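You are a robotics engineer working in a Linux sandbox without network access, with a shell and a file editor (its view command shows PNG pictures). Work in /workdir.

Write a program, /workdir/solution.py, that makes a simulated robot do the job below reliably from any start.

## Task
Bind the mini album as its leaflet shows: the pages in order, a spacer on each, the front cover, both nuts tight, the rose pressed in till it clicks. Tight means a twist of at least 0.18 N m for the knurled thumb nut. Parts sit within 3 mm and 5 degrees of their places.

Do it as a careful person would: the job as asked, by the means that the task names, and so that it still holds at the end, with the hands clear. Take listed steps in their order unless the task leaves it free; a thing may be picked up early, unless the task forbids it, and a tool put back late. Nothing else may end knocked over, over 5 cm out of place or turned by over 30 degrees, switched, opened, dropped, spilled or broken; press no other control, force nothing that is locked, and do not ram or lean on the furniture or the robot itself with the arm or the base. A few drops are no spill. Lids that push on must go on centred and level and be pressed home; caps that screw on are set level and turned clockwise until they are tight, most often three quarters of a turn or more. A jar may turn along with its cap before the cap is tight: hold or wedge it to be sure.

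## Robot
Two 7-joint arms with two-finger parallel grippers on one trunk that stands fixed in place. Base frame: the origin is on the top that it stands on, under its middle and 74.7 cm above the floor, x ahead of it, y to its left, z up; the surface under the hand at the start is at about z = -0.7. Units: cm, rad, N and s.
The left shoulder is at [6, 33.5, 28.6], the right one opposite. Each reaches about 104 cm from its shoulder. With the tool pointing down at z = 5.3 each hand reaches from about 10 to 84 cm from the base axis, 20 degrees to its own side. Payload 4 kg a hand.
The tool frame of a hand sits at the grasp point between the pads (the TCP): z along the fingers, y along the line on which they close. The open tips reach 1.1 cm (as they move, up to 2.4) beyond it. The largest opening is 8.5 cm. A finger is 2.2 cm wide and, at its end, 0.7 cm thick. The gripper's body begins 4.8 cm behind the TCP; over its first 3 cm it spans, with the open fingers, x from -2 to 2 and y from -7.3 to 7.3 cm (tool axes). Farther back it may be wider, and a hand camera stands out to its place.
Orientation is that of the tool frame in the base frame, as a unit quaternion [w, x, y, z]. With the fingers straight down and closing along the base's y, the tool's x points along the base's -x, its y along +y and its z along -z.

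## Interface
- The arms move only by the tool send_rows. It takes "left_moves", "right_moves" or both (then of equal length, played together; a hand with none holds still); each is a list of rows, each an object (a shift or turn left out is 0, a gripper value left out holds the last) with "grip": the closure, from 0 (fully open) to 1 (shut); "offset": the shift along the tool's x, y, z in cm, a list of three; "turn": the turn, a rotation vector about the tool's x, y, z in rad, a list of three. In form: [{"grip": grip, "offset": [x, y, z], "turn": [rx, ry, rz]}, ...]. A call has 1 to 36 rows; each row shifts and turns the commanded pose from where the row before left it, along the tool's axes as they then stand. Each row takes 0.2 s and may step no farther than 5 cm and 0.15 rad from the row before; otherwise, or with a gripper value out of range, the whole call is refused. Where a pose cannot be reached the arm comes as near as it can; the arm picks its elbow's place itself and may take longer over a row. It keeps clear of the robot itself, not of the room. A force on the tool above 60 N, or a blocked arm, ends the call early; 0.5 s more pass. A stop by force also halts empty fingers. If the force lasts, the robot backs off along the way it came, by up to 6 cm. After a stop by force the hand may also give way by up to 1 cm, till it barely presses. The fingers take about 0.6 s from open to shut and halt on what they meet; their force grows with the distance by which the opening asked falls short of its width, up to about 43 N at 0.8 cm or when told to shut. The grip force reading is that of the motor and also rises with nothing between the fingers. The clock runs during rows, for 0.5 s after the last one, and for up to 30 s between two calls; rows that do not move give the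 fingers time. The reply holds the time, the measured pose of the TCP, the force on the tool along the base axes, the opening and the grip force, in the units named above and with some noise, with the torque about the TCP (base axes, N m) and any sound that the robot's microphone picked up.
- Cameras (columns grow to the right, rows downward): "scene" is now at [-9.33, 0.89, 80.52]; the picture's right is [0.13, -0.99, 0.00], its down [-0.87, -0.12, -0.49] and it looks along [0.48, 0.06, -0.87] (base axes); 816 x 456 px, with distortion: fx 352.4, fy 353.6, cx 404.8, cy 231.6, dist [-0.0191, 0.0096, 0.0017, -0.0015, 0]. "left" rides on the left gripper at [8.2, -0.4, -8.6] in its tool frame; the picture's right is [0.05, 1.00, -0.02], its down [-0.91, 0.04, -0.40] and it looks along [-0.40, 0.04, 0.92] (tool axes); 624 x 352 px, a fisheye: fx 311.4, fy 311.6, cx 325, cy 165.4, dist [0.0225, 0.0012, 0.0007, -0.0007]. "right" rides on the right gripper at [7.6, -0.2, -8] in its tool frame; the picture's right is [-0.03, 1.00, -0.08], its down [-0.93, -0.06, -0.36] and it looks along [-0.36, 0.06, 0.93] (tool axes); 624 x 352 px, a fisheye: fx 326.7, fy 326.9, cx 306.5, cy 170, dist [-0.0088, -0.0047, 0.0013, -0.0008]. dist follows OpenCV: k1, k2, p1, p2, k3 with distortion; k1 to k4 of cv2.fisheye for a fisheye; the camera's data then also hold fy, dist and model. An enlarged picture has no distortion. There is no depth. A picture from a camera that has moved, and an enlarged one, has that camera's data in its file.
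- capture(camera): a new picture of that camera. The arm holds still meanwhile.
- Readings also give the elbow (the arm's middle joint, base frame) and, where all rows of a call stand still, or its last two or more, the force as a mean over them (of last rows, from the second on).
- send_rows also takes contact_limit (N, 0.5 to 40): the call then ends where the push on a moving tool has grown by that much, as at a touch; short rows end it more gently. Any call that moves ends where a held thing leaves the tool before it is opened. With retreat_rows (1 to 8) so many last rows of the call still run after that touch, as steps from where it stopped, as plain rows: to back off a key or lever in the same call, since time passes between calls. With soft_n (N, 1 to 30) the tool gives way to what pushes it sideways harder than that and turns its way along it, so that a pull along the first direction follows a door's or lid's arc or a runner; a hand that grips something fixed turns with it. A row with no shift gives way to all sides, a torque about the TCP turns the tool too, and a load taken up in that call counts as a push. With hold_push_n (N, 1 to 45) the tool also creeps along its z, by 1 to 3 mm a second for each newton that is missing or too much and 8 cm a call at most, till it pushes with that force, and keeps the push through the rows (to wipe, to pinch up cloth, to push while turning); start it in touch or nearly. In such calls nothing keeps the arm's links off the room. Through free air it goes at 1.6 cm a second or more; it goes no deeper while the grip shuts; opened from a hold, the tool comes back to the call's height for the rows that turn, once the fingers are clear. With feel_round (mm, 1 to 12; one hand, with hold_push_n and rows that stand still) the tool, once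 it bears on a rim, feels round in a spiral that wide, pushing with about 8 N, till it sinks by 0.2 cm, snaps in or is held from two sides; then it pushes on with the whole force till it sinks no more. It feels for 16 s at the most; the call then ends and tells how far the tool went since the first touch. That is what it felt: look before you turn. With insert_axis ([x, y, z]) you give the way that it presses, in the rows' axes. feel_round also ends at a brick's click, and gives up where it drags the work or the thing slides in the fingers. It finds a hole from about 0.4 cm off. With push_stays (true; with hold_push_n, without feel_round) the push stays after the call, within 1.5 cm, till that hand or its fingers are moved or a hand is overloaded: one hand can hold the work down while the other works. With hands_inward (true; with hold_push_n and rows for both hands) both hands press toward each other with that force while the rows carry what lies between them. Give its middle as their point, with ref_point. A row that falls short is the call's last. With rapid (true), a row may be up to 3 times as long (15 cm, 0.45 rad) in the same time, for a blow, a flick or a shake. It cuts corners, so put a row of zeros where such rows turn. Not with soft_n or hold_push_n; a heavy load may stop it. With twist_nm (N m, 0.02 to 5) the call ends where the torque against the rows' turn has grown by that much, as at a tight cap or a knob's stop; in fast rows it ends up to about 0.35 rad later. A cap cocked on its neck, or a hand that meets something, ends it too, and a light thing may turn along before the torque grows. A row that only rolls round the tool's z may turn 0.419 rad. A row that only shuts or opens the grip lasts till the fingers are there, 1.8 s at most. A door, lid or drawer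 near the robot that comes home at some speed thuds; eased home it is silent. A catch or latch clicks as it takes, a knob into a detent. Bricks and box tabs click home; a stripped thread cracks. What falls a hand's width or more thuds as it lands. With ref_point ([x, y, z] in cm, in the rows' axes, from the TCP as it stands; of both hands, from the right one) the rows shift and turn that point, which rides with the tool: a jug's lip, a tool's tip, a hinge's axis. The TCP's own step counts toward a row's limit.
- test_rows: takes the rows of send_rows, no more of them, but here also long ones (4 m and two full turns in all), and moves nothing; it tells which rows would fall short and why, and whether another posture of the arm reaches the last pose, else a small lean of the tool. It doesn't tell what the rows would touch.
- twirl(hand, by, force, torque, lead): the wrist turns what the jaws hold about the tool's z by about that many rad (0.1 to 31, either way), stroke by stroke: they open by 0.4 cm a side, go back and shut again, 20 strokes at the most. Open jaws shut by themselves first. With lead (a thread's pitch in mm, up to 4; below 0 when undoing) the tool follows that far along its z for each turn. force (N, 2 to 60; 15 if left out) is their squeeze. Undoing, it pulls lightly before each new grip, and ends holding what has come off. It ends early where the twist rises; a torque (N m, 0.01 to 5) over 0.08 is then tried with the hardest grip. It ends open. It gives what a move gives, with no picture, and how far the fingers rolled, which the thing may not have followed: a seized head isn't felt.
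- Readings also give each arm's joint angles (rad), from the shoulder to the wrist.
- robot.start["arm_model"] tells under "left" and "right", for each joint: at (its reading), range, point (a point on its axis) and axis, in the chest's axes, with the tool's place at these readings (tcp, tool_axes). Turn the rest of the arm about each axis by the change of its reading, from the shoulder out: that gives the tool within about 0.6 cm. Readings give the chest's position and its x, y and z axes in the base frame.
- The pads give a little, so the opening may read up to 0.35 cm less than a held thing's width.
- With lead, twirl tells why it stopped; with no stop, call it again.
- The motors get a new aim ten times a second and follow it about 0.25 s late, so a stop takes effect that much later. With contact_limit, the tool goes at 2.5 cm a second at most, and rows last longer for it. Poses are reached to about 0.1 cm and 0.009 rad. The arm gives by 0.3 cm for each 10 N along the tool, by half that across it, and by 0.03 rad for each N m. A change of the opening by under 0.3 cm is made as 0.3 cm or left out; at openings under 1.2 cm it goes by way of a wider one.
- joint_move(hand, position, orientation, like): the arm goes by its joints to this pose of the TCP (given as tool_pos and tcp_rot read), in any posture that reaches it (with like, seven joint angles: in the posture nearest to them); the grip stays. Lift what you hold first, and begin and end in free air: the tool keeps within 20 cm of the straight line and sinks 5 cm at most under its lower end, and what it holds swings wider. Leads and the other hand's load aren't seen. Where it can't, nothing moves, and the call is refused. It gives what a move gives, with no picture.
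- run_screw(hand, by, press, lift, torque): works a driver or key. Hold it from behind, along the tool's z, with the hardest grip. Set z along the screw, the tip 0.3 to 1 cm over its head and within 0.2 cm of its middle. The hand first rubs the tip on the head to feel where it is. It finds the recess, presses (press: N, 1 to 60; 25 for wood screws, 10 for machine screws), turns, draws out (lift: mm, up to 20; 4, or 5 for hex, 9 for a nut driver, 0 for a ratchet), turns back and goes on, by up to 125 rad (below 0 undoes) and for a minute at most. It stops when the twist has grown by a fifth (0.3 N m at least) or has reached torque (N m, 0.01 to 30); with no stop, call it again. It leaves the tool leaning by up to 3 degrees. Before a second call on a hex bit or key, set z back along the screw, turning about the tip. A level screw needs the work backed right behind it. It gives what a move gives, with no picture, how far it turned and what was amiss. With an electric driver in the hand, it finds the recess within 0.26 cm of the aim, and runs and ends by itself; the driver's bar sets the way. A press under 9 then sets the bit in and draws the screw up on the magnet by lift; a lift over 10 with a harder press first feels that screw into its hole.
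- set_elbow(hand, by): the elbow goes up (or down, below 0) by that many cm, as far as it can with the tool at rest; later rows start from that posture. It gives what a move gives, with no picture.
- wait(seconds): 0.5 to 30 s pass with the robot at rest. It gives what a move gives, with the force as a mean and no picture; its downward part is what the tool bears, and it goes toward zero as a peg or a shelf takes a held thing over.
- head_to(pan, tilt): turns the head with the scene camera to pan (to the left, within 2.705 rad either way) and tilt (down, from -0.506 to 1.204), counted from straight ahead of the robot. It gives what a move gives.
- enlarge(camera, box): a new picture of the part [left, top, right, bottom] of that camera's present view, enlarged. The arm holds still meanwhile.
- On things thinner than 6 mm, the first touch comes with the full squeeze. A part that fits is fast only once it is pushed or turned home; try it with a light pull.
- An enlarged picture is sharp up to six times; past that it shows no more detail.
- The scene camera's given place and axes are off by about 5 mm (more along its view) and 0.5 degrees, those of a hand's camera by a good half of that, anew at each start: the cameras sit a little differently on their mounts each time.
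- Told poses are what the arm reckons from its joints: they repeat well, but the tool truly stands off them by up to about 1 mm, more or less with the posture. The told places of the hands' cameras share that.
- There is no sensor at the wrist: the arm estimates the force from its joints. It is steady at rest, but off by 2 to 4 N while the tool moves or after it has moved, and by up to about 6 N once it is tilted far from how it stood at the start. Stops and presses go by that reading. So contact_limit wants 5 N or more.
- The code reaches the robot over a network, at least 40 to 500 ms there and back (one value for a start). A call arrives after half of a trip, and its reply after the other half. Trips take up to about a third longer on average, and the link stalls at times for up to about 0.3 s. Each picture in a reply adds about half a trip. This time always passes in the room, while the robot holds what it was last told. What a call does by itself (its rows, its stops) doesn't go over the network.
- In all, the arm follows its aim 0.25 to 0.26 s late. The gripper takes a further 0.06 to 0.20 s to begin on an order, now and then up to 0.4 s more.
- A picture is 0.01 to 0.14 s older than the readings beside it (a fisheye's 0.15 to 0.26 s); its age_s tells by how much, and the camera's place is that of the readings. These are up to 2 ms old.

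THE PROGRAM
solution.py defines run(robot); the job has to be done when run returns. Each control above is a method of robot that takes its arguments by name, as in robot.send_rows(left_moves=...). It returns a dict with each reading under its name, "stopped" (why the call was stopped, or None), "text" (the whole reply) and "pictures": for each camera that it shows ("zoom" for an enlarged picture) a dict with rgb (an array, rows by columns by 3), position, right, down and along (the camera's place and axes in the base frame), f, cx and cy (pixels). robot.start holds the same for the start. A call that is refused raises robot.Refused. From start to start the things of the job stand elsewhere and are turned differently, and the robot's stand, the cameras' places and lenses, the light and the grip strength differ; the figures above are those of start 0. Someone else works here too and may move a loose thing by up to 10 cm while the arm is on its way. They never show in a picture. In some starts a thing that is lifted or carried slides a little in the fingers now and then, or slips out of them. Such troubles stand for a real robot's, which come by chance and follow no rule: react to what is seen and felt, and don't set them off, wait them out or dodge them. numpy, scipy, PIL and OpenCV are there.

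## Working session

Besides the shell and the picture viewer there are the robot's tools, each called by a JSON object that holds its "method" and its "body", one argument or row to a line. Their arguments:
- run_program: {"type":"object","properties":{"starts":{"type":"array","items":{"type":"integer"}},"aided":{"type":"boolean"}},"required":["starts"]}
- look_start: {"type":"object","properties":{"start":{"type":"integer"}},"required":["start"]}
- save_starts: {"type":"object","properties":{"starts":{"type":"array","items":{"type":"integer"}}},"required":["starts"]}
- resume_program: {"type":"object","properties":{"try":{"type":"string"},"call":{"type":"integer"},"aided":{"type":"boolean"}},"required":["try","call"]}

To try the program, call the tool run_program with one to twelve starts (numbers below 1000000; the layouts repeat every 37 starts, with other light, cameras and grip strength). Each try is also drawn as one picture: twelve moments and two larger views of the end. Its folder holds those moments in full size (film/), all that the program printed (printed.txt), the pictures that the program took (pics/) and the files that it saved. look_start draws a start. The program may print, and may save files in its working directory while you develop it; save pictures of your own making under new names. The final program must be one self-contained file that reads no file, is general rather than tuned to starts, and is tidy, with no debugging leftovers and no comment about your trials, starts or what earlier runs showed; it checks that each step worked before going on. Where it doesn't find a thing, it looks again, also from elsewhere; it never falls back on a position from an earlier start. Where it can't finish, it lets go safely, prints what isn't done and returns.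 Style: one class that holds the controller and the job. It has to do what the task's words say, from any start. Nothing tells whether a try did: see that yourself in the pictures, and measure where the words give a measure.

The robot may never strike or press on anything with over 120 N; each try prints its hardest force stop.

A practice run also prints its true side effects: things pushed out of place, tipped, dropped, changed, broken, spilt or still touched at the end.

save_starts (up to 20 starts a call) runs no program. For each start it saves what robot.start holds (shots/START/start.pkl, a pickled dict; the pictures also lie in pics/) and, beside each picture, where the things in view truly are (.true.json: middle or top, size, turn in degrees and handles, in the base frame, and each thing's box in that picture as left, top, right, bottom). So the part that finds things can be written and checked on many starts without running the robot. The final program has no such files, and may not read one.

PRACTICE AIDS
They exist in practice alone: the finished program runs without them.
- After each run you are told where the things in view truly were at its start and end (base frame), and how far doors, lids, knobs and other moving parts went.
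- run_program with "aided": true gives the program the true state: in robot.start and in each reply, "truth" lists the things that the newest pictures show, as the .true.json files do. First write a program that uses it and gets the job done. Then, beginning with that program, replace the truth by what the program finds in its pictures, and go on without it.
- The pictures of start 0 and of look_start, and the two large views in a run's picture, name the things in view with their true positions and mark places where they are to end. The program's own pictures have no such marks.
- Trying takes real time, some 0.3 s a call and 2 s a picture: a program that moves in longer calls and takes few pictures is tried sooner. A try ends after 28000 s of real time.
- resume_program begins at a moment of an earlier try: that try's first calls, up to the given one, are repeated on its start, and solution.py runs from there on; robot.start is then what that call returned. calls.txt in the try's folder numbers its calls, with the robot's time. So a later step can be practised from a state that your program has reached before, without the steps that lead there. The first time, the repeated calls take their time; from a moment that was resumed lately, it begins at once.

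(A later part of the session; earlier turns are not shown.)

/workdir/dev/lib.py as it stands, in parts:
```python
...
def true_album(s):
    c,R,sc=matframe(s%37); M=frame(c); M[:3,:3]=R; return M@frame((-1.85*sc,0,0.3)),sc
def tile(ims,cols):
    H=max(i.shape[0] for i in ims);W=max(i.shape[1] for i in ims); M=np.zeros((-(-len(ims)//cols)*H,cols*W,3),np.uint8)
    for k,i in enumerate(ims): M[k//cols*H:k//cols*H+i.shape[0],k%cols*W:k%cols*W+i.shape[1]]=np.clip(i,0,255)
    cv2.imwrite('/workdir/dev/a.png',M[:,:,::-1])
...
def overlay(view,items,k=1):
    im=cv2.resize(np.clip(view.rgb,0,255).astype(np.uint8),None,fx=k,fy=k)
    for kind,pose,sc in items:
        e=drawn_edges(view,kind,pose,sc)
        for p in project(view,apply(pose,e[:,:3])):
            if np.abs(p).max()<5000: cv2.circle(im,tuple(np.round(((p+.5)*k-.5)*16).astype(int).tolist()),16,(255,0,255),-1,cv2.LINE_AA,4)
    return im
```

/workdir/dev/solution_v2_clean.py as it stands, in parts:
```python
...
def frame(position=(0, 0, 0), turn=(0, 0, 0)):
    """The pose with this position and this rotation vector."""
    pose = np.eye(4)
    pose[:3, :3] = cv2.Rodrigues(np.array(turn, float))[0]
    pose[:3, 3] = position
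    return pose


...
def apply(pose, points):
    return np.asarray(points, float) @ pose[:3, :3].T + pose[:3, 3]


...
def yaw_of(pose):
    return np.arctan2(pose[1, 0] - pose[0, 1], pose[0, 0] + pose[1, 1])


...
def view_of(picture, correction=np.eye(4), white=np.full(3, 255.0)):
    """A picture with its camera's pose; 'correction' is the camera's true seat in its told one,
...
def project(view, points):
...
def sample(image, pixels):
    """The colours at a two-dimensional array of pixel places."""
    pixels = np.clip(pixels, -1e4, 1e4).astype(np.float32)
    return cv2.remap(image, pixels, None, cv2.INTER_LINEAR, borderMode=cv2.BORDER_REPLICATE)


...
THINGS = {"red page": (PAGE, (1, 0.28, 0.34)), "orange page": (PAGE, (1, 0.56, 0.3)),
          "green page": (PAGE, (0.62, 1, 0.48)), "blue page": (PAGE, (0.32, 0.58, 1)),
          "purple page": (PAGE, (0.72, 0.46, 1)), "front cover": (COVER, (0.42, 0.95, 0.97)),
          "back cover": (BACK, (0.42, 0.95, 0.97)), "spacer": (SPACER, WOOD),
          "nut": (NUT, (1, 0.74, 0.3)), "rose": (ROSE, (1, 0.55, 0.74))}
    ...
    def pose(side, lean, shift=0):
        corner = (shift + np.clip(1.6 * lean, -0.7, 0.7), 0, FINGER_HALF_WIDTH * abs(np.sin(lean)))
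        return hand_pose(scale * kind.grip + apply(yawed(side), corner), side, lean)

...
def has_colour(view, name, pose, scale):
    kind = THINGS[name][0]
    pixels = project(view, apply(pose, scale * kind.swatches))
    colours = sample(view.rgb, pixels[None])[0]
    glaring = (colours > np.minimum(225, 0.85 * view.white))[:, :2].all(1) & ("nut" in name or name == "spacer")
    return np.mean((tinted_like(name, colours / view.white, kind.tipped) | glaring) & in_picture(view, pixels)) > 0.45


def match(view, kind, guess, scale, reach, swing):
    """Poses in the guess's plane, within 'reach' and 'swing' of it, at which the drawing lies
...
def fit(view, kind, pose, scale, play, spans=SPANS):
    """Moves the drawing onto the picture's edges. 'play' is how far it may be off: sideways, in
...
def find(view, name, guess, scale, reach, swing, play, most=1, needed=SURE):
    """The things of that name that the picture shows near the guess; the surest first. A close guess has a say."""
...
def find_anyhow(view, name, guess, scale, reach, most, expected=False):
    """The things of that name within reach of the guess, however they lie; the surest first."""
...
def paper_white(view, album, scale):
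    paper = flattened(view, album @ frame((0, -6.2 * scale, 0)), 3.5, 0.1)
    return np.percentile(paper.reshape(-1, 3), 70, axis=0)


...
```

View /workdir/dev/a.png

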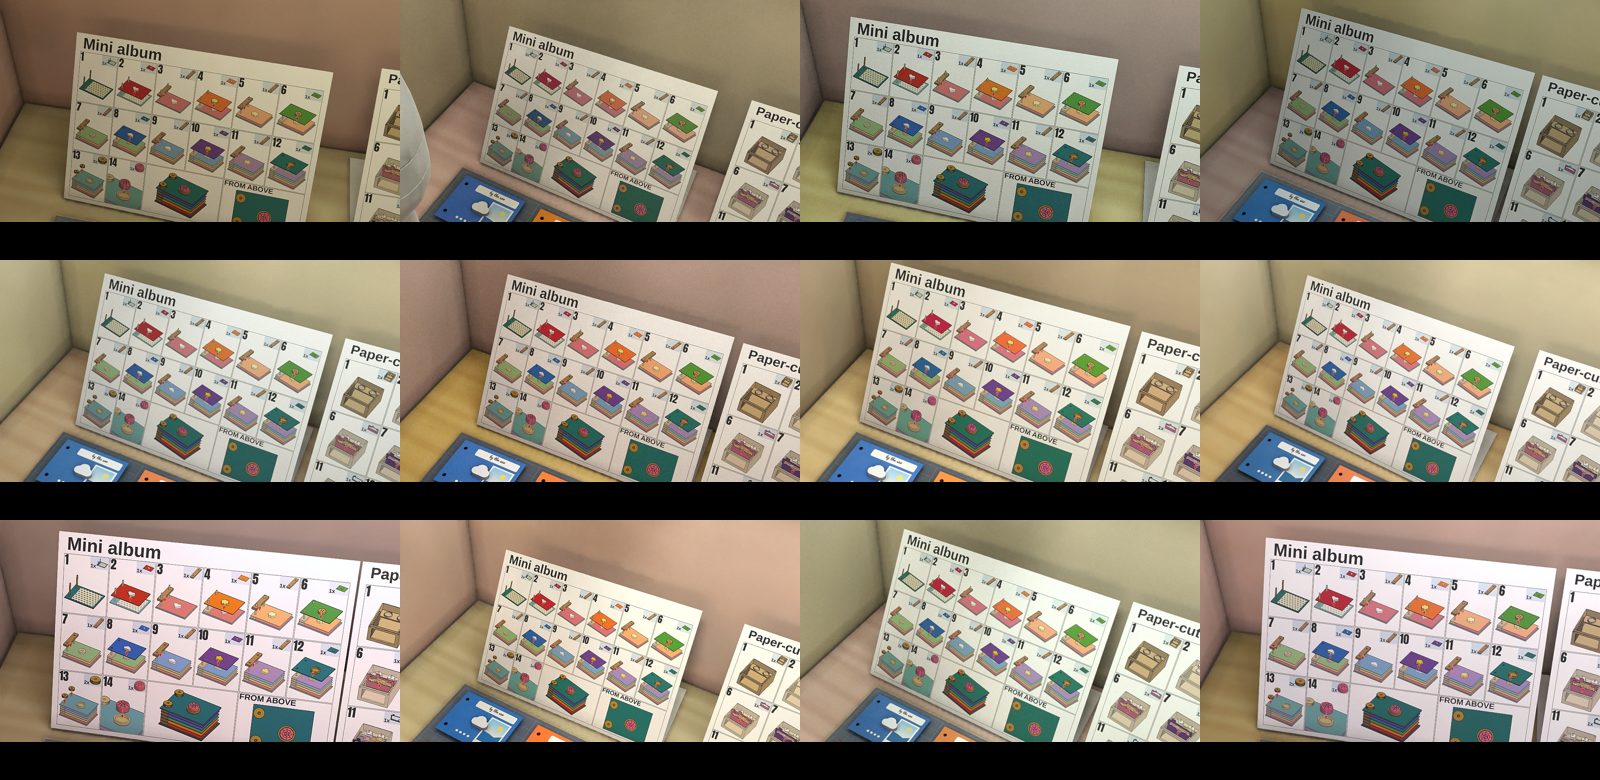

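{"method": "run_program", "body": {
  "starts": [224,225,226,227,228,229,230,231,232,233,234,235]
}}

```text
start 224: the program ran to its end; ended at 1064 s after 656 calls; force stops 0; side effects: none; picture: runs/034_start224/film.png
truly, at the start (base frame, cm): red album page middle [36.3, 43.0, 1.6], turned -101.0 degrees; spine spacer middle [36.5, -26.3, 0.8], turned 91.0 degrees; orange album page middle [46.9, 23.8, 1.6], turned -101.0 degrees; spine spacer middle [37.5, -30.6, 0.8], turned 93.0 degrees; green album page middle [39.8, -14.3, 1.6], turned -101.0 degrees; spine spacer middle [33.4, -37.5, 0.8], turned 84.0 degrees; blue album page middle [50.0, 40.5, 1.6], turned -101.0 degrees; spine spacer middle [24.3, -24.2, 0.8], turned 80.0 degrees; purple album page middle [33.2, 26.4, 1.6], turned -101.0 degrees; spine spacer middle [24.7, -29.6, 0.8], turned 74.0 degrees; album front cover middle [26.8, -11.5, 1.7], turned -107.0 degrees; knurled thumb nut middle [22.1, -34.5, 0.9], turned 133.0 degrees; knurled thumb nut middle [18.0, -32.4, 0.9], turned -134.0 degrees; resin rose middle [47.6, 11.1, 1.3], turned -101.0 degrees; light box leaflet middle [58.5, -21.0, 12.1], turned -101.0 degrees; album back cover middle [34.5, 6.4, 3.9], turned -101.0 degrees
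truly, at the end (base frame, cm): red album page middle [34.6, 6.4, 1.2], turned -101.0 degrees; spine spacer middle [35.7, 11.9, 2.3], turned 79.0 degrees; orange album page middle [34.6, 6.4, 2.2], turned -101.0 degrees; spine spacer middle [35.6, 11.9, 4.5], turned 79.0 degrees; green album page middle [34.6, 6.4, 3.3], turned -101.0 degrees; spine spacer middle [35.6, 11.9, 5.5], turned 79.0 degrees; blue album page middle [34.6, 6.4, 4.3], turned -101.0 degrees; spine spacer middle [35.6, 11.8, 1.3], turned 79.0 degrees; purple album page middle [34.6, 6.4, 5.4], turned -101.0 degrees; spine spacer middle [35.6, 11.9, 3.4], turned 79.0 degrees; album front cover middle [34.6, 6.3, 6.6], turned -101.0 degrees; knurled thumb nut middle [32.2, 12.5, 6.9], turned -170.0 degrees; knurled thumb nut middle [39.0, 11.2, 6.9], turned -166.0 degrees; resin rose middle [33.6, 5.1, 7.5], turned -101.0 degrees
Trying again: the spacer is no longer where it was.
The album is bound.

start 225: the program ran to its end; ended at 1053 s after 672 calls; force stops 0; side effects: none; picture: runs/034_start225/film.png
truly, at the start (base frame, cm): red album page middle [21.6, 27.5, 1.1], turned -81.0 degrees; spine spacer middle [44.5, -34.3, 0.3], turned 97.0 degrees; orange album page middle [36.9, 14.0, 1.1], turned -81.0 degrees; spine spacer middle [44.7, -39.0, 0.3], turned 92.0 degrees; green album page middle [42.7, -21.7, 1.1], turned -81.0 degrees; spine spacer middle [44.9, -44.2, 0.3], turned 98.0 degrees; blue album page middle [34.4, 29.6, 1.1], turned -81.0 degrees; spine spacer middle [31.7, -34.8, 0.3], turned 99.0 degrees; purple album page middle [24.1, 11.9, 1.1], turned -81.0 degrees; spine spacer middle [32.0, -39.7, 0.3], turned 104.0 degrees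; album front cover middle [28.7, -24.5, 1.2], turned -71.0 degrees; knurled thumb nut middle [35.5, -47.4, 0.5], turned 44.0 degrees; knurled thumb nut middle [31.0, -45.7, 0.5], turned 77.0 degrees; resin rose middle [41.5, 3.0, 0.8], turned -81.0 degrees; album back cover middle [31.6, -5.2, 3.3], turned -81.0 degrees; album work board middle [33.4, -4.9, -0.1], turned -81.0 degrees
truly, at the end (base frame, cm): red album page middle [31.6, -5.2, 0.7], turned -81.0 degrees; spine spacer middle [30.8, -0.1, 1.8], turned -81.0 degrees; orange album page middle [31.6, -5.2, 1.7], turned -81.0 degrees; spine spacer middle [30.8, -0.1, 3.8], turned 99.0 degrees; green album page middle [31.6, -5.3, 2.7], turned -81.0 degrees; spine spacer middle [30.9, -0.1, 4.8], turned 99.0 degrees; blue album page middle [31.6, -5.2, 3.7], turned -81.0 degrees; spine spacer middle [30.8, -0.1, 0.8], turned 99.0 degrees; purple album page middle [31.7, -5.2, 4.7], turned -81.0 degrees; spine spacer middle [30.8, -0.1, 2.8], turned 99.0 degrees; album front cover middle [31.6, -5.2, 5.7], turned -81.0 degrees; knurled thumb nut middle [34.0, 0.4, 6.0], turned -169.0 degrees; knurled thumb nut middle [27.6, -0.6, 6.0], turned -43.0 degrees; resin rose middle [31.0, -6.6, 6.6], turned -81.0 degrees
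Trying again: the red page has slipped out of the fingers.
Trying again: the nut has slipped out of the fingers.
The album is bound.

start 226: the program ran to its end; ended at 1240 s after 675 calls; force stops 0; side effects: none; picture: runs/034_start226/film.png
truly, at the start (base frame, cm): red album page middle [19.8, 31.2, 1.3], turned -83.0 degrees; spine spacer middle [42.4, -31.1, 0.5], turned 98.0 degrees; orange album page middle [35.4, 16.5, 1.3], turned -83.0 degrees; spine spacer middle [42.7, -36.8, 0.5], turned 103.0 degrees; green album page middle [40.0, -21.0, 1.3], turned -83.0 degrees; spine spacer middle [42.8, -42.0, 0.5], turned -73.0 degrees; blue album page middle [33.3, 32.9, 1.3], turned -83.0 degrees; spine spacer middle [27.0, -34.9, 0.5], turned 108.0 degrees; purple album page middle [21.9, 14.8, 1.3], turned -83.0 degrees; spine spacer middle [27.7, -40.6, 0.5], turned 105.0 degrees; album front cover middle [26.7, -23.5, 1.4], turned -83.0 degrees; knurled thumb nut middle [32.2, -44.5, 0.6], turned -61.0 degrees; knurled thumb nut middle [27.8, -44.6, 0.6], turned -34.0 degrees; resin rose middle [39.7, 4.8, 1.0], turned -83.0 degrees; album leaflet middle [54.5, 22.5, 12.0], turned -83.0 degrees; light box leaflet middle [60.1, -22.1, 12.0], turned -83.0 degrees
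truly, at the end (base frame, cm): red album page middle [29.0, -3.3, 0.9], turned -83.0 degrees; spine spacer middle [28.4, 2.1, 2.0], turned 97.0 degrees; orange album page middle [29.0, -3.3, 1.9], turned -83.0 degrees; spine spacer middle [28.4, 2.1, 3.1], turned -83.0 degrees; green album page middle [29.0, -3.3, 3.0], turned -83.0 degrees; spine spacer middle [28.3, 2.0, 4.1], turned 97.0 degrees; blue album page middle [29.0, -3.3, 4.0], turned -83.0 degrees; spine spacer middle [28.4, 2.2, 1.0], turned 97.0 degrees; purple album page middle [29.0, -3.3, 5.0], turned -83.0 degrees; spine spacer middle [28.4, 2.1, 5.1], turned 97.0 degrees; album front cover middle [29.0, -3.3, 6.2], turned -83.0 degrees; knurled thumb nut middle [24.9, 1.7, 6.5], turned 40.0 degrees; knurled thumb nut middle [31.7, 2.5, 6.5], turned -115.0 degrees; resin rose middle [28.4, -4.8, 7.1], turned -84.0 degrees
Trying again: the front cover has slipped out of the fingers.
Trying again: the nut has slipped out of the fingers.
The album is bound.

start 227: the program ran to its end; ended at 1062 s after 659 calls; force stops 0; side effects: none; picture: runs/034_start227/film.png
truly, at the start (base frame, cm): red album page middle [26.6, 43.5, 2.0], turned -94.0 degrees; spine spacer middle [35.5, -23.8, 1.1], turned -94.0 degrees; orange album page middle [39.2, 25.9, 2.0], turned -94.0 degrees; spine spacer middle [34.7, -27.9, 1.1], turned 86.0 degrees; green album page middle [36.6, -12.5, 2.0], turned -94.0 degrees; spine spacer middle [33.9, -33.6, 1.1], turned -98.0 degrees; blue album page middle [40.3, 42.6, 2.0], turned -94.0 degrees; spine spacer middle [20.0, -21.2, 1.1], turned -91.0 degrees; purple album page middle [25.4, 26.8, 2.0], turned -94.0 degrees; spine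 spacer middle [21.7, -27.3, 1.1], turned 60.0 degrees; album front cover middle [22.8, -11.5, 2.1], turned -94.0 degrees; knurled thumb nut middle [21.4, -35.3, 1.3], turned -136.0 degrees; knurled thumb nut middle [18.1, -32.9, 1.3], turned -140.0 degrees; resin rose middle [41.3, 13.4, 1.7], turned -94.0 degrees; album leaflet middle [58.6, 29.0, 13.4], turned -93.0 degrees; light box leaflet middle [56.0, -17.1, 13.4], turned -94.0 degrees
truly, at the end (base frame, cm): red album page middle [29.0, 7.3, 1.6], turned -94.0 degrees; spine spacer middle [29.5, 12.8, 2.7], turned -94.0 degrees; orange album page middle [29.1, 7.2, 2.6], turned -94.0 degrees; spine spacer middle [29.5, 12.8, 4.8], turned 86.0 degrees; green album page middle [29.1, 7.3, 3.6], turned -94.0 degrees; spine spacer middle [29.4, 12.7, 5.9], turned -94.0 degrees; blue album page middle [29.1, 7.3, 4.7], turned -94.0 degrees; spine spacer middle [29.4, 12.8, 1.6], turned -94.0 degrees; purple album page middle [29.1, 7.3, 5.7], turned -94.0 degrees; album front cover middle [29.1, 7.3, 6.9], turned -94.0 degrees; knurled thumb nut middle [26.0, 13.1, 7.2], turned -122.0 degrees; knurled thumb nut middle [32.9, 12.5, 7.2], turned -127.0 degrees; resin rose middle [28.2, 5.9, 7.8], turned -94.0 degrees
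The album is bound.

start 228: the program ran to its end; ended at 1154 s after 710 calls; force stops 0; side effects: none; picture: runs/034_start228/film.png
truly, at the start (base frame, cm): red album page middle [34.0, 39.2, 1.1], turned -99.0 degrees; spine spacer middle [38.4, -27.8, 0.3], turned -90.0 degrees; orange album page middle [44.8, 21.2, 1.1], turned -99.0 degrees; spine spacer middle [37.1, -31.2, 0.3], turned 90.0 degrees; green album page middle [39.3, -15.6, 1.1], turned -99.0 degrees; spine spacer middle [35.7, -36.0, 0.3], turned -100.0 degrees; blue album page middle [47.2, 37.2, 1.1], turned -99.0 degrees; spine spacer middle [24.0, -26.0, 0.3], turned 85.0 degrees; purple album page middle [31.6, 23.2, 1.1], turned -99.0 degrees; spine spacer middle [21.9, -30.6, 0.3], turned -109.0 degrees; album front cover middle [26.8, -13.4, 1.2], turned -93.0 degrees; knurled thumb nut middle [24.9, -37.5, 0.4], turned -96.0 degrees; knurled thumb nut middle [21.1, -35.5, 0.4], turned -130.0 degrees; resin rose middle [45.9, 9.0, 0.8], turned -99.0 degrees; light box leaflet middle [58.4, -22.4, 11.5], turned -99.0 degrees; album leaflet middle [65.0, 23.3, 11.5], turned -98.0 degrees
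truly, at the end (base frame, cm): red album page middle [33.6, 4.1, 0.7], turned -99.0 degrees; spine spacer middle [34.4, 9.3, 1.8], turned -99.0 degrees; orange album page middle [33.6, 4.1, 1.7], turned -99.0 degrees; spine spacer middle [34.4, 9.4, 3.9], turned 81.0 degrees; green album page middle [33.6, 4.1, 2.7], turned -99.0 degrees; spine spacer middle [34.4, 9.4, 4.9], turned -98.0 degrees; blue album page middle [33.6, 4.1, 3.7], turned -99.0 degrees; spine spacer middle [34.4, 9.4, 0.8], turned 81.0 degrees; purple album page middle [33.6, 4.0, 4.7], turned -99.0 degrees; spine spacer middle [34.4, 9.3, 2.9], turned -99.0 degrees; album front cover middle [33.6, 4.0, 5.9], turned -99.0 degrees; knurled thumb nut middle [38.4, -28.0, 1.0], turned -135.0 degrees; knurled thumb nut middle [31.1, 9.9, 6.2], turned -152.0 degrees; resin rose middle [45.9, 9.0, 0.8], turned -99.0 degrees
Trying again: the nut has slipped out of the fingers.
Trying again: the nut on its side is no longer where it was.
Trying again: the nut on its side is no longer where it was.
Trying again: the nut on its side is no longer where it was.
Trying again: the nut on its side is no longer where it was.
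Trying again: the nut on its side is no longer where it was.
Trying again: the nut on its side is no longer where it was.
Trying again: the nut on its side is no longer where it was.
Trying again: the nut on its side is no longer where it was.
Trying again: the nut on its side is no longer where it was.
Trying again: the nut on its side is no longer where it was.
Giving up, as the nut on its side is no longer where it was. Not done: setting on the second nut, tightening the second nut, trying the first nut again, trying the second nut again, pressing in the rose.

start 229: the program ran to its end; ended at 1409 s after 680 calls; force stops 0; side effects: none; picture: runs/034_start229/film.png
truly, at the start (base frame, cm): red album page middle [17.8, 49.9, 1.7], turned -78.0 degrees; spine spacer middle [45.2, -11.1, 0.8], turned 95.0 degrees; orange album page middle [35.0, 36.5, 1.7], turned -78.0 degrees; spine spacer middle [47.0, -19.5, 0.8], turned 89.0 degrees; green album page middle [43.2, -1.1, 1.7], turned -78.0 degrees; spine spacer middle [48.4, -25.0, 0.8], turned -85.0 degrees; blue album page middle [31.3, 52.9, 1.7], turned -78.0 degrees; spine spacer middle [33.2, -15.9, 0.8], turned 94.0 degrees; purple album page middle [21.4, 33.5, 1.7], turned -78.0 degrees; spine spacer middle [33.5, -21.0, 0.8], turned 102.0 degrees; album front cover middle [30.5, -4.2, 1.8], turned -85.0 degrees; knurled thumb nut middle [36.4, -23.9, 1.0], turned 149.0 degrees; knurled thumb nut middle [31.7, -28.0, 1.0], turned -65.0 degrees; resin rose middle [40.5, 25.1, 1.4], turned -78.0 degrees; album leaflet middle [53.5, 43.9, 13.8], turned -78.0 degrees; album work board middle [32.3, 16.2, 0.4], turned -78.0 degrees
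truly, at the end (base frame, cm): red album page middle [30.4, 15.8, 1.3], turned -78.0 degrees; spine spacer middle [29.3, 21.2, 2.4], turned 102.0 degrees; orange album page middle [30.4, 15.8, 2.3], turned -78.0 degrees; spine spacer middle [29.3, 21.1, 4.5], turned 102.0 degrees; green album page middle [30.4, 15.7, 3.3], turned -78.0 degrees; spine spacer middle [29.3, 21.1, 5.6], turned 102.0 degrees; blue album page middle [30.4, 15.8, 4.4], turned -78.0 degrees; spine spacer middle [29.3, 21.2, 1.4], turned 102.0 degrees; purple album page middle [30.4, 15.7, 5.4], turned -78.0 degrees; spine spacer middle [29.3, 21.1, 3.5], turned 102.0 degrees; album front cover middle [30.5, 15.7, 6.6], turned -78.0 degrees; knurled thumb nut middle [25.9, 20.4, 7.0], turned 55.0 degrees; knurled thumb nut middle [32.6, 21.9, 7.0], turned -161.0 degrees; resin rose middle [30.0, 14.2, 7.5], turned -78.0 degrees
Trying again: the spacer has slipped out of the fingers.
Trying again: the nut has slipped out of the fingers.
The album is bound.

start 230: the program ran to its end; ended at 1105 s after 701 calls; force stops 0; side effects: none; picture: runs/034_start230/film.png
truly, at the start (base frame, cm): red album page middle [21.7, 45.3, 1.4], turned -86.0 degrees; spine spacer middle [38.5, -17.7, 0.6], turned 93.0 degrees; orange album page middle [35.9, 30.5, 1.4], turned -86.0 degrees; spine spacer middle [40.0, -22.0, 0.6], turned 94.0 degrees; green album page middle [38.7, -5.8, 1.4], turned -86.0 degrees; spine spacer middle [40.4, -27.1, 0.6], turned -105.0 degrees; blue album page middle [34.7, 46.3, 1.4], turned -86.0 degrees; spine spacer middle [25.8, -18.8, 0.6], turned -84.0 degrees; purple album page middle [22.9, 29.5, 1.4], turned -86.0 degrees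; spine spacer middle [27.3, -24.3, 0.6], turned -93.0 degrees; album front cover middle [25.7, -6.8, 1.5], turned -86.0 degrees; knurled thumb nut middle [27.7, -27.8, 0.8], turned 17.0 degrees; knurled thumb nut middle [24.6, -29.6, 0.8], turned 153.0 degrees; resin rose middle [39.6, 19.1, 1.1], turned -86.0 degrees; light box leaflet middle [59.1, -8.5, 13.6], turned -86.0 degrees; album leaflet middle [54.4, 37.8, 13.6], turned -85.0 degrees
truly, at the end (base frame, cm): red album page middle [29.0, 11.8, 1.0], turned -86.0 degrees; spine spacer middle [28.6, 16.9, 2.1], turned 94.0 degrees; orange album page middle [29.0, 11.7, 2.0], turned -86.0 degrees; spine spacer middle [28.6, 16.9, 3.1], turned 94.0 degrees; green album page middle [29.1, 11.7, 3.0], turned -86.0 degrees; spine spacer middle [28.6, 17.0, 5.1], turned -86.0 degrees; blue album page middle [29.0, 11.7, 4.0], turned -86.0 degrees; spine spacer middle [28.7, 16.9, 1.1], turned -86.0 degrees; purple album page middle [29.0, 11.7, 5.0], turned -86.0 degrees; spine spacer middle [28.6, 16.9, 4.1], turned -86.0 degrees; album front cover middle [29.0, 11.7, 6.1], turned -86.0 degrees; knurled thumb nut middle [25.4, 16.7, 6.4], turned -155.0 degrees; knurled thumb nut middle [31.9, 17.2, 6.4], turned -17.0 degrees; resin rose middle [28.4, 10.4, 6.9], turned -59.0 degrees
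Trying again: the purple page has slipped out of the fingers.
Trying again: the rose has slipped out of the fingers.
The album is bound.

start 231: the program ran to its end; ended at 1126 s after 660 calls; force stops 0; side effects: none; picture: runs/034_start231/film.png
truly, at the start (base frame, cm): red album page middle [20.1, 50.4, 1.9], turned -81.0 degrees; spine spacer middle [43.4, -8.8, 1.1], turned 94.0 degrees; orange album page middle [35.5, 36.7, 1.9], turned -81.0 degrees; spine spacer middle [45.1, -16.0, 1.1], turned -70.0 degrees; green album page middle [41.2, 0.4, 1.9], turned -81.0 degrees; spine spacer middle [45.3, -21.8, 1.1], turned 82.0 degrees; blue album page middle [33.1, 52.5, 1.9], turned -81.0 degrees; spine spacer middle [28.0, -14.5, 1.1], turned -86.0 degrees; purple album page middle [22.5, 34.6, 1.9], turned -81.0 degrees; spine spacer middle [31.5, -17.6, 1.1], turned 97.0 degrees; album front cover middle [28.2, -1.6, 2.0], turned -81.0 degrees; knurled thumb nut middle [36.1, -23.0, 1.2], turned 19.0 degrees; knurled thumb nut middle [29.6, -22.0, 1.2], turned -65.0 degrees; resin rose middle [40.1, 25.5, 1.6], turned -81.0 degrees; album leaflet middle [54.7, 43.8, 12.3], turned -81.0 degrees; light box leaflet middle [61.6, -0.6, 12.3], turned -81.0 degrees
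truly, at the end (base frame, cm): red album page middle [30.1, 17.2, 1.5], turned -81.0 degrees; spine spacer middle [29.3, 22.4, 1.6], turned 99.0 degrees; orange album page middle [30.1, 17.2, 2.4], turned -81.0 degrees; spine spacer middle [29.3, 22.3, 4.6], turned -81.0 degrees; green album page middle [30.1, 17.2, 3.4], turned -81.0 degrees; spine spacer middle [29.3, 22.4, 5.6], turned 99.0 degrees; blue album page middle [30.1, 17.2, 4.5], turned -81.0 degrees; spine spacer middle [29.3, 22.4, 3.6], turned -81.0 degrees; purple album page middle [30.1, 17.1, 5.5], turned -81.0 degrees; spine spacer middle [29.3, 22.4, 2.6], turned 99.0 degrees; album front cover middle [30.1, 17.2, 6.6], turned -82.0 degrees; knurled thumb nut middle [32.5, 22.9, 6.9], turned 87.0 degrees; knurled thumb nut middle [26.0, 21.9, 6.9], turned -86.0 degrees; resin rose middle [29.5, 15.7, 7.4], turned -82.0 degrees
Trying again: the spacer is no longer where it was.
The album is bound.

start 232: the program ran to its end; ended at 1173 s after 656 calls; force stops 0; side effects: none; picture: runs/034_start232/film.png
truly, at the start (base frame, cm): red album page middle [19.2, 49.0, 1.9], turned -80.0 degrees; spine spacer middle [41.7, -12.3, 1.1], turned 105.0 degrees; orange album page middle [34.7, 35.6, 1.9], turned -80.0 degrees; spine spacer middle [45.5, -15.4, 1.1], turned 101.0 degrees; green album page middle [40.7, -0.1, 1.9], turned -80.0 degrees; spine spacer middle [42.3, -20.8, 1.1], turned 100.0 degrees; blue album page middle [32.1, 51.2, 1.9], turned -80.0 degrees; spine spacer middle [29.7, -13.3, 1.1], turned -77.0 degrees; purple album page middle [21.9, 33.5, 1.9], turned -80.0 degrees; spine spacer middle [31.7, -18.9, 1.1], turned 97.0 degrees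; album front cover middle [27.5, -4.1, 2.0], turned -76.0 degrees; knurled thumb nut middle [33.2, -22.5, 1.3], turned -8.0 degrees; knurled thumb nut middle [29.0, -23.0, 1.3], turned -5.0 degrees; resin rose middle [39.3, 24.6, 1.6], turned -80.0 degrees; album leaflet middle [53.1, 40.8, 12.5], turned -82.0 degrees; light box leaflet middle [61.2, -1.1, 12.5], turned -80.0 degrees
truly, at the end (base frame, cm): red album page middle [29.5, 16.5, 1.5], turned -81.0 degrees; spine spacer middle [28.7, 21.6, 2.6], turned 99.0 degrees; orange album page middle [29.5, 16.4, 2.5], turned -81.0 degrees; spine spacer middle [28.6, 21.6, 4.5], turned -81.0 degrees; green album page middle [29.5, 16.4, 3.5], turned -81.0 degrees; spine spacer middle [28.6, 21.5, 5.5], turned 99.0 degrees; blue album page middle [29.5, 16.4, 4.4], turned -81.0 degrees; spine spacer middle [28.6, 21.5, 1.6], turned -81.0 degrees; purple album page middle [29.5, 16.4, 5.4], turned -80.0 degrees; spine spacer middle [28.7, 21.6, 3.6], turned 99.0 degrees; album front cover middle [29.5, 16.4, 6.5], turned -81.0 degrees; knurled thumb nut middle [25.4, 21.0, 6.8], turned 45.0 degrees; knurled thumb nut middle [31.8, 22.1, 6.8], turned -63.0 degrees; resin rose middle [29.0, 15.0, 7.4], turned -80.0 degrees
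The album is bound.

start 233: the program ran to its end; ended at 1086 s after 651 calls; force stops 0; side effects: none; picture: runs/034_start233/film.png
truly, at the start (base frame, cm): red album page middle [19.5, 33.8, 1.7], turned -77.0 degrees; spine spacer middle [48.0, -27.4, 0.8], turned -102.0 degrees; orange album page middle [36.6, 20.6, 1.6], turned -77.0 degrees; spine spacer middle [49.8, -34.3, 0.8], turned 113.0 degrees; green album page middle [45.0, -16.7, 1.7], turned -77.0 degrees; spine spacer middle [50.7, -38.6, 0.8], turned 117.0 degrees; blue album page middle [32.9, 36.8, 1.7], turned -77.0 degrees; spine spacer middle [35.0, -32.1, 0.8], turned 110.0 degrees; purple album page middle [23.2, 17.6, 1.7], turned -77.0 degrees; spine spacer middle [35.3, -36.7, 0.8], turned 114.0 degrees; album front cover middle [32.1, -18.8, 1.8], turned -72.0 degrees; knurled thumb nut middle [37.9, -42.9, 0.9], turned -15.0 degrees; knurled thumb nut middle [33.6, -41.5, 0.9], turned -159.0 degrees; resin rose middle [42.1, 9.3, 1.3], turned -77.0 degrees; light box leaflet middle [64.9, -15.7, 13.3], turned -77.0 degrees; album leaflet middle [55.0, 28.2, 13.3], turned -77.0 degrees
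truly, at the end (base frame, cm): red album page middle [32.1, 0.0, 1.2], turned -78.0 degrees; spine spacer middle [31.1, 5.4, 2.4], turned -78.0 degrees; orange album page middle [32.2, -0.1, 2.2], turned -78.0 degrees; spine spacer middle [31.0, 5.3, 4.4], turned -78.0 degrees; green album page middle [32.2, 0.0, 3.3], turned -78.0 degrees; spine spacer middle [31.0, 5.3, 5.5], turned -78.0 degrees; blue album page middle [32.2, -0.1, 4.3], turned -78.0 degrees; spine spacer middle [31.0, 5.3, 1.3], turned 103.0 degrees; purple album page middle [32.2, -0.1, 5.4], turned -78.0 degrees; spine spacer middle [31.0, 5.3, 3.4], turned 102.0 degrees; album front cover middle [32.2, -0.1, 6.5], turned -78.0 degrees; knurled thumb nut middle [34.3, 6.1, 6.9], turned -166.0 degrees; knurled thumb nut middle [27.6, 4.6, 6.9], turned 65.0 degrees; resin rose middle [31.7, -1.6, 7.4], turned -78.0 degrees
Trying again: the blue page has slipped out of the fingers.
Trying again: the spacer has slipped out of the fingers.
The album is bound.

start 234: the program ran to its end; ended at 1061 s after 666 calls; force stops 0; side effects: none; picture: runs/034_start234/film.png
truly, at the start (base frame, cm): red album page middle [20.3, 48.9, 1.9], turned -84.0 degrees; spine spacer middle [38.2, -13.9, 1.1], turned -94.0 degrees; orange album page middle [34.9, 34.5, 1.9], turned -84.0 degrees; spine spacer middle [39.9, -19.1, 1.1], turned -80.0 degrees; green album page middle [38.6, -1.7, 1.9], turned -84.0 degrees; spine spacer middle [39.7, -22.6, 1.1], turned -83.0 degrees; blue album page middle [33.3, 50.2, 1.9], turned -84.0 degrees; spine spacer middle [26.8, -14.1, 1.1], turned 93.0 degrees; purple album page middle [21.9, 33.1, 1.9], turned -84.0 degrees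; spine spacer middle [26.2, -18.4, 1.1], turned 98.0 degrees; album front cover middle [24.4, -3.0, 2.0], turned -86.0 degrees; knurled thumb nut middle [32.1, -26.2, 1.2], turned -101.0 degrees; knurled thumb nut middle [24.7, -23.1, 1.2], turned -100.0 degrees; resin rose middle [38.9, 23.2, 1.6], turned -84.0 degrees; album leaflet middle [53.7, 41.1, 13.9], turned -85.0 degrees; light box leaflet middle [59.0, -3.9, 13.9], turned -84.0 degrees
truly, at the end (base frame, cm): red album page middle [28.4, 15.5, 1.5], turned -84.0 degrees; spine spacer middle [28.0, 20.7, 2.6], turned -84.0 degrees; orange album page middle [28.5, 15.5, 2.5], turned -84.0 degrees; spine spacer middle [28.0, 20.7, 4.5], turned -85.0 degrees; green album page middle [28.5, 15.5, 3.5], turned -84.0 degrees; spine spacer middle [27.9, 20.7, 5.5], turned -84.0 degrees; blue album page middle [28.5, 15.5, 4.5], turned -85.0 degrees; spine spacer middle [27.9, 20.7, 1.6], turned 96.0 degrees; purple album page middle [28.5, 15.5, 5.5], turned -84.0 degrees; spine spacer middle [28.0, 20.7, 3.5], turned 95.0 degrees; album front cover middle [28.5, 15.4, 6.5], turned -85.0 degrees; knurled thumb nut middle [31.2, 21.0, 6.8], turned -58.0 degrees; knurled thumb nut middle [24.7, 20.4, 6.8], turned -146.0 degrees; resin rose middle [27.9, 14.1, 7.4], turned -85.0 degrees
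The album is bound.

start 235: the program ran to its end; ended at 1061 s after 678 calls; force stops 0; side effects: none; picture: runs/034_start235/film.png
truly, at the start (base frame, cm): red album page middle [24.4, 45.0, 1.0], turned -89.0 degrees; spine spacer middle [39.1, -16.7, 0.2], turned 80.0 degrees; orange album page middle [37.6, 29.3, 1.0], turned -89.0 degrees; spine spacer middle [38.9, -22.3, 0.2], turned -89.0 degrees; green album page middle [37.9, -7.1, 1.0], turned -89.0 degrees; spine spacer middle [39.1, -25.9, 0.2], turned -88.0 degrees; blue album page middle [37.4, 45.1, 1.0], turned -89.0 degrees; spine spacer middle [24.1, -18.9, 0.2], turned -86.0 degrees; purple album page middle [24.5, 29.2, 1.0], turned -89.0 degrees; spine spacer middle [23.1, -23.6, 0.2], turned -94.0 degrees; album front cover middle [24.9, -7.2, 1.1], turned -89.0 degrees; knurled thumb nut middle [25.1, -28.3, 0.3], turned 107.0 degrees; knurled thumb nut middle [20.2, -30.4, 0.3], turned 103.0 degrees; resin rose middle [40.5, 17.7, 0.7], turned -89.0 degrees; album leaflet middle [56.8, 38.3, 11.4], turned -92.0 degrees; light box leaflet middle [58.0, -11.2, 11.4], turned -89.0 degrees
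truly, at the end (base frame, cm): red album page middle [29.3, 11.0, 0.6], turned -90.0 degrees; spine spacer middle [29.4, 16.3, 0.7], turned 90.0 degrees; orange album page middle [29.4, 11.1, 1.5], turned -90.0 degrees; spine spacer middle [29.3, 16.3, 3.6], turned -90.0 degrees; green album page middle [29.4, 11.1, 2.5], turned -90.0 degrees; spine spacer middle [29.4, 16.3, 4.6], turned -89.0 degrees; blue album page middle [29.4, 11.1, 3.5], turned -90.0 degrees; spine spacer middle [29.3, 16.2, 1.6], turned -90.0 degrees; purple album page middle [29.4, 11.1, 4.5], turned -90.0 degrees; spine spacer middle [29.3, 16.3, 2.6], turned -90.0 degrees; album front cover middle [29.4, 11.0, 5.6], turned -90.0 degrees; knurled thumb nut middle [26.1, 16.3, 5.9], turned -152.0 degrees; knurled thumb nut middle [32.6, 16.3, 5.9], turned -156.0 degrees; resin rose middle [28.7, 9.7, 6.5], turned -90.0 degrees
Trying again: the spacer is no longer where it was.
The album is bound.
```

```bash
cd /workdir/runs/034_start228 && python3 - <<'E'
import glob,re,json
from PIL import Image,ImageDraw
fs=sorted(glob.glob('pics/*_zoom.png'),key=lambda f:int(re.findall(r'(\d+)_',f)[0]))
hand=[f for f in fs[-62:] if json.load(open(f[:-3]+'json'))['position'][2]<60]
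print([re.findall(r'\d+',f)[0] for f in hand])
W=Image.new('RGB',(1500,750))
for i,f in enumerate(hand[-26:-8]):
    im=Image.open(f); im.thumbnail((250,250)); ImageDraw.Draw(im).text((2,2),f[5:9],fill='yellow'); W.paste(im,(i%6*250,i//6*250))
W.save('/workdir/dev/a.png'); print(json.load(open(hand[-1][:-3]+'json')))
E
cat /workdir/dev/lib.py | head -40
```

```text
['600', '604', '616', '620', '631', '636', '647', '651', '664', '668', '680', '684', '696', '700', '711', '715', '728', '732', '744', '749', '760', '764']
{'position': [29.99, -19.06, 7.36], 'right': [0.6732, 0.7332, -0.0963], 'down': [0.4076, -0.2591, 0.8756], 'along': [0.6171, -0.6287, -0.4733], 'f': 1609.1, 'cx': 347.1, 'cy': 335.6, 'age_s': 0.19}
import sys,time,glob; sys.path.insert(0,'/workdir/dev')
from cam import truth,start,pickle,matframe
exec(''.join(open(f).read() for f in sorted(glob.glob('/workdir/src/[a-z]_*.py'))))
np.set_printoptions(precision=3,suppress=True,linewidth=170)
def true_album(s):
    c,R,sc=matframe(s%37); M=frame(c); M[:3,:3]=R; return M@frame((-1.85*sc,0,0.3)),sc
def tile(ims,cols):
    H=max(i.shape[0] for i in ims);W=max(i.shape[1] for i in ims); M=np.zeros((-(-len(ims)//cols)*H,cols*W,3),np.uint8)
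    for k,i in enumerate(ims): M[k//cols*H:k//cols*H+i.shape[0],k%cols*W:k%cols*W+i.shape[1]]=np.clip(i,0,255)
    cv2.imwrite('/workdir/dev/a.png',M[:,:,::-1])
NAMES={'red page':'red album','orange page':'orange album','green page':'green album','blue page':'blue album','purple page':'purple album','front cover':'album front','spacer':'spine spacer','nut':'knurled','rose':'resin'}
def true_poses(s,name,T=None):
    kind=THINGS[name][0]; sc=matframe(s%37)[2]; out=[]
    for t in (T or truth(s%37)):
        if t['name'].startswith(NAMES[name]):
            c=np.array(t['centre'],float); c[2]=t['foot_top_z'][0]+kind.thickness*sc
            out.append(frame(c,(0,0,np.radians(t['yaw']+90)))@frame(-sc*kind.middle))
    return out
def overlay(view,items,k=1):
    im=cv2.resize(np.clip(view.rgb,0,255).astype(np.uint8),None,fx=k,fy=k)
    for kind,pose,sc in items:
        e=drawn_edges(view,kind,pose,sc)
        for p in project(view,apply(pose,e[:,:3])):
            if np.abs(p).max()<5000: cv2.circle(im,tuple(np.round(((p+.5)*k-.5)*16).astype(int).tolist()),16,(255,0,255),-1,cv2.LINE_AA,4)
    return im
```

View /workdir/dev/a.png

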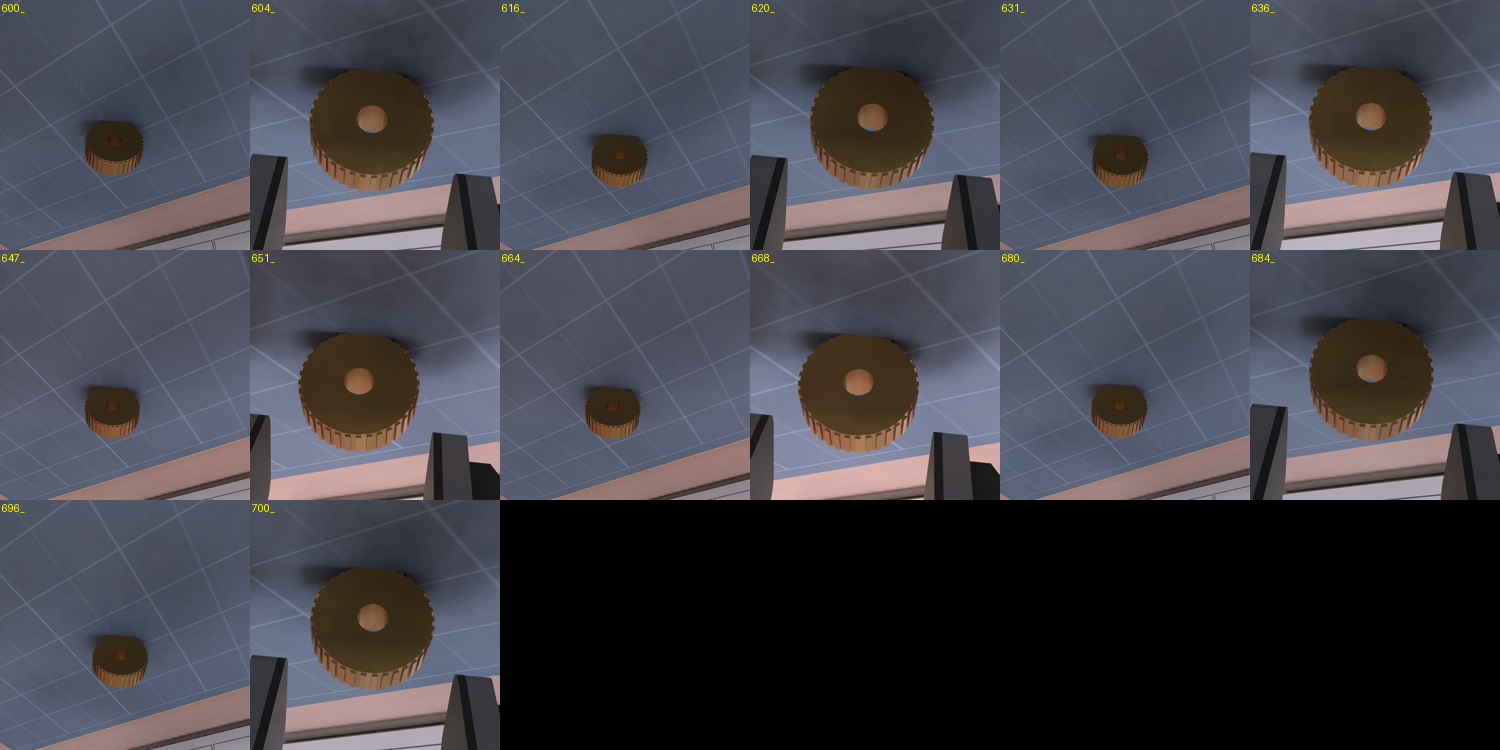

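```bash
cd /workdir && cat > dev/t24.py <<'E'
exec(open('/workdir/dev/lib.py').read())
import json,re
def V(run,n,white=None):
    d=json.load(open(f'{run}/pics/{n}_zoom.json')); d['rgb']=cv2.imread(f'{run}/pics/{n}_zoom.png')[:,:,::-1]
    return view_of(d) if white is None else view_of(d,white=white)
run='runs/034_start228'; A,sc=true_album(228)
fs=sorted(glob.glob(run+'/pics/*_zoom.png'),key=lambda f:int(re.findall(r'(\d+)_zoom',f)[0])); ids=[re.findall(r'(\d+)_zoom',f)[0] for f in fs]
W=[]
for n in (ids[4],ids[14]):
    v=V(run,n); f=find(v,'back cover',A,sc,3,0.05,(1,2,0.03,0.05),1,0.3); W.append(paper_white(v,f[0].pose,sc))
print(W)
ims=[]
for a,b,w in ((600,604,0),(616,620,0),(647,651,1),(696,700,0)):
  for w in (0,1):
    v=V(run,a,W[w]); g=frame((38.4,-28,1.05)); f=find_anyhow(v,'nut on its side',g,sc,3,2,True)
    if not f: print(a,w,'none'); continue
    s=f[0]; k=THINGS[s.name][0]; print(a,w,s.name,'%.2f'%s.share,s.pose[:3,3],yaw_of(s.pose))
    v2=V(run,b,W[w]); ms=list(islice(match(v2,k,s.pose,sc,1,0.1),4))
    r=[fit(v2,k,m,sc,(0.5,0.1,0.005,0.1)) for m in ms]
    print('   ',[(has_colour(v2,s.name,m,sc),(m-s.pose)[:3,3].round(2).tolist(),round(x.share,2)) for m,x in zip(ms,r)])
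    c=sample(v2.rgb,project(v2,apply(r[0].pose,sc*k.swatches))[None])[0]/W[w]; print('   ',(c/c.max(1,keepdims=True)).round(2).tolist())
  ims+=[overlay(v,[(k,s.pose,sc)],0.5),overlay(v2,[(k,r[0].pose,sc)],0.5)]
tile(ims,4)
E
python3 dev/t24.py | sed 's/np.float64//g;s/np\.//g'
```

```text
Traceback (most recent call last):
  File "/workdir/dev/t24.py", line 10, in <module>
    v=V(run,n); f=find(v,'back cover',A,sc,3,0.05,(1,2,0.03,0.05),1,0.3); W.append(paper_white(v,f[0].pose,sc))
                                                                                                 ~^^^
IndexError: list index out of range
```

```bash
cd /workdir && python3 - <<'E'
s=open('dev/t24.py').read()
s=s.replace("ids=[re.findall(r'(\\d+)_zoom',f)[0] for f in fs]","ids=[re.findall(r'(\\d+)_zoom',f)[0] for f in fs]; print(ids[:20],A[:3,3],sc)")
s=s.replace("A,sc=true_album(228)","sc=1.015; A=frame((34.4,9.35,0.2),(0,0,np.radians(-9)))")
open('dev/t24.py','w').write(s)
E
python3 dev/t24.py 2>&1| sed 's/np.float64//g;s/np\.//g'
```

```text
['006', '009', '015', '019', '022', '026', '029', '033', '037', '041', '046', '050', '053', '057', '060', '064', '068', '072', '074', '079'] [34.4   9.35  0.2 ] 1.015
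[array([180.277, 175.972, 181.4  ], dtype=float32), array([206.596, 196.865, 204.512], dtype=float32)]
600 0 nut on its side 0.84 [ 38.16  -27.683   0.881] -0.7855374086320662
    [(False_, [-0.06, 0.17, -0.0], (0.62))]
    [[1.0, 0.7699999809265137, 0.5600000023841858], [1.0, 0.7900000214576721, 0.5600000023841858], [1.0, 0.6399999856948853, 0.3400000035762787], [1.0, 0.6600000262260437, 0.4099999964237213], [1.0, 0.7400000095367432, 0.550000011920929], [1.0, 0.7200000286102295, 0.5199999809265137], [1.0, 0.7200000286102295, 0.5]]
600 1 nut on its side 0.84 [ 38.16  -27.683   0.881] -0.7855374086320662
    [(False_, [-0.06, 0.17, -0.0], (0.62))]
    [[1.0, 0.7900000214576721, 0.5699999928474426], [1.0, 0.8100000023841858, 0.5699999928474426], [1.0, 0.6499999761581421, 0.3400000035762787], [1.0, 0.6700000166893005, 0.41999998688697815], [1.0, 0.7599999904632568, 0.5600000023841858], [1.0, 0.7400000095367432, 0.5299999713897705], [1.0, 0.7400000095367432, 0.5]]
616 0 nut on its side 0.79 [ 38.15  -27.668   0.914] -0.7839912047633619
    [(False_, [-0.06, 0.17, -0.0], (0.57))]
    [[1.0, 0.7900000214576721, 0.5600000023841858], [1.0, 0.7900000214576721, 0.5600000023841858], [1.0, 0.5699999928474426, 0.2800000011920929], [1.0, 0.8100000023841858, 0.6399999856948853], [1.0, 0.7400000095367432, 0.5400000214576721], [1.0, 0.7300000190734863, 0.5299999713897705], [1.0, 0.7099999785423279, 0.47999998927116394]]
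616 1 nut on its side 0.79 [ 38.15  -27.668   0.914] -0.7839912047633619
    [(False_, [-0.06, 0.17, -0.0], (0.57))]
    [[1.0, 0.8100000023841858, 0.5699999928474426], [1.0, 0.8100000023841858, 0.5699999928474426], [1.0, 0.5899999737739563, 0.28999999165534973], [1.0, 0.8299999833106995, 0.6499999761581421], [1.0, 0.7599999904632568, 0.550000011920929], [1.0, 0.75, 0.5400000214576721], [1.0, 0.7300000190734863, 0.49000000953674316]]
647 0 nut on its side 0.78 [ 38.144 -28.301   0.995] -0.7815431445259338
    [(True_, [-0.0, 0.11, -0.0], (0.59))]
    [[1.0, 0.7200000286102295, 0.47999998927116394], [1.0, 0.7599999904632568, 0.5299999713897705], [1.0, 0.6899999976158142, 0.4399999976158142], [1.0, 0.7400000095367432, 0.5400000214576721], [1.0, 0.7200000286102295, 0.5400000214576721], [1.0, 0.7099999785423279, 0.5], [1.0, 0.6700000166893005, 0.4399999976158142]]
647 1 nut on its side 0.78 [ 38.144 -28.301   0.995] -0.7815431445259338
    [(False_, [-0.0, 0.11, -0.0], (0.59))]
    [[1.0, 0.7300000190734863, 0.49000000953674316], [1.0, 0.7799999713897705, 0.5400000214576721], [1.0, 0.699999988079071, 0.44999998807907104], [1.0, 0.7599999904632568, 0.550000011920929], [1.0, 0.7300000190734863, 0.550000011920929], [1.0, 0.7200000286102295, 0.5099999904632568], [1.0, 0.6899999976158142, 0.44999998807907104]]
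696 0 nut on its side 0.82 [ 38.151 -27.658   0.904] -0.7828675398708953
    [(False_, [-0.11, 0.11, -0.0], (0.55))]
    [[1.0, 0.7900000214576721, 0.5600000023841858], [1.0, 0.7900000214576721, 0.5699999928474426], [1.0, 0.5899999737739563, 0.3100000023841858], [1.0, 0.7099999785423279, 0.5199999809265137], [1.0, 0.7400000095367432, 0.550000011920929], [1.0, 0.7300000190734863, 0.5299999713897705], [1.0, 0.7099999785423279, 0.47999998927116394]]
696 1 nut on its side 0.82 [ 38.151 -27.658   0.904] -0.7828675398708953
    [(False_, [-0.11, 0.11, -0.0], (0.55))]
    [[1.0, 0.8100000023841858, 0.5699999928474426], [1.0, 0.8100000023841858, 0.5699999928474426], [1.0, 0.6100000143051147, 0.3199999928474426], [1.0, 0.7200000286102295, 0.5299999713897705], [1.0, 0.75, 0.550000011920929], [1.0, 0.75, 0.5299999713897705], [1.0, 0.7300000190734863, 0.49000000953674316]]
```

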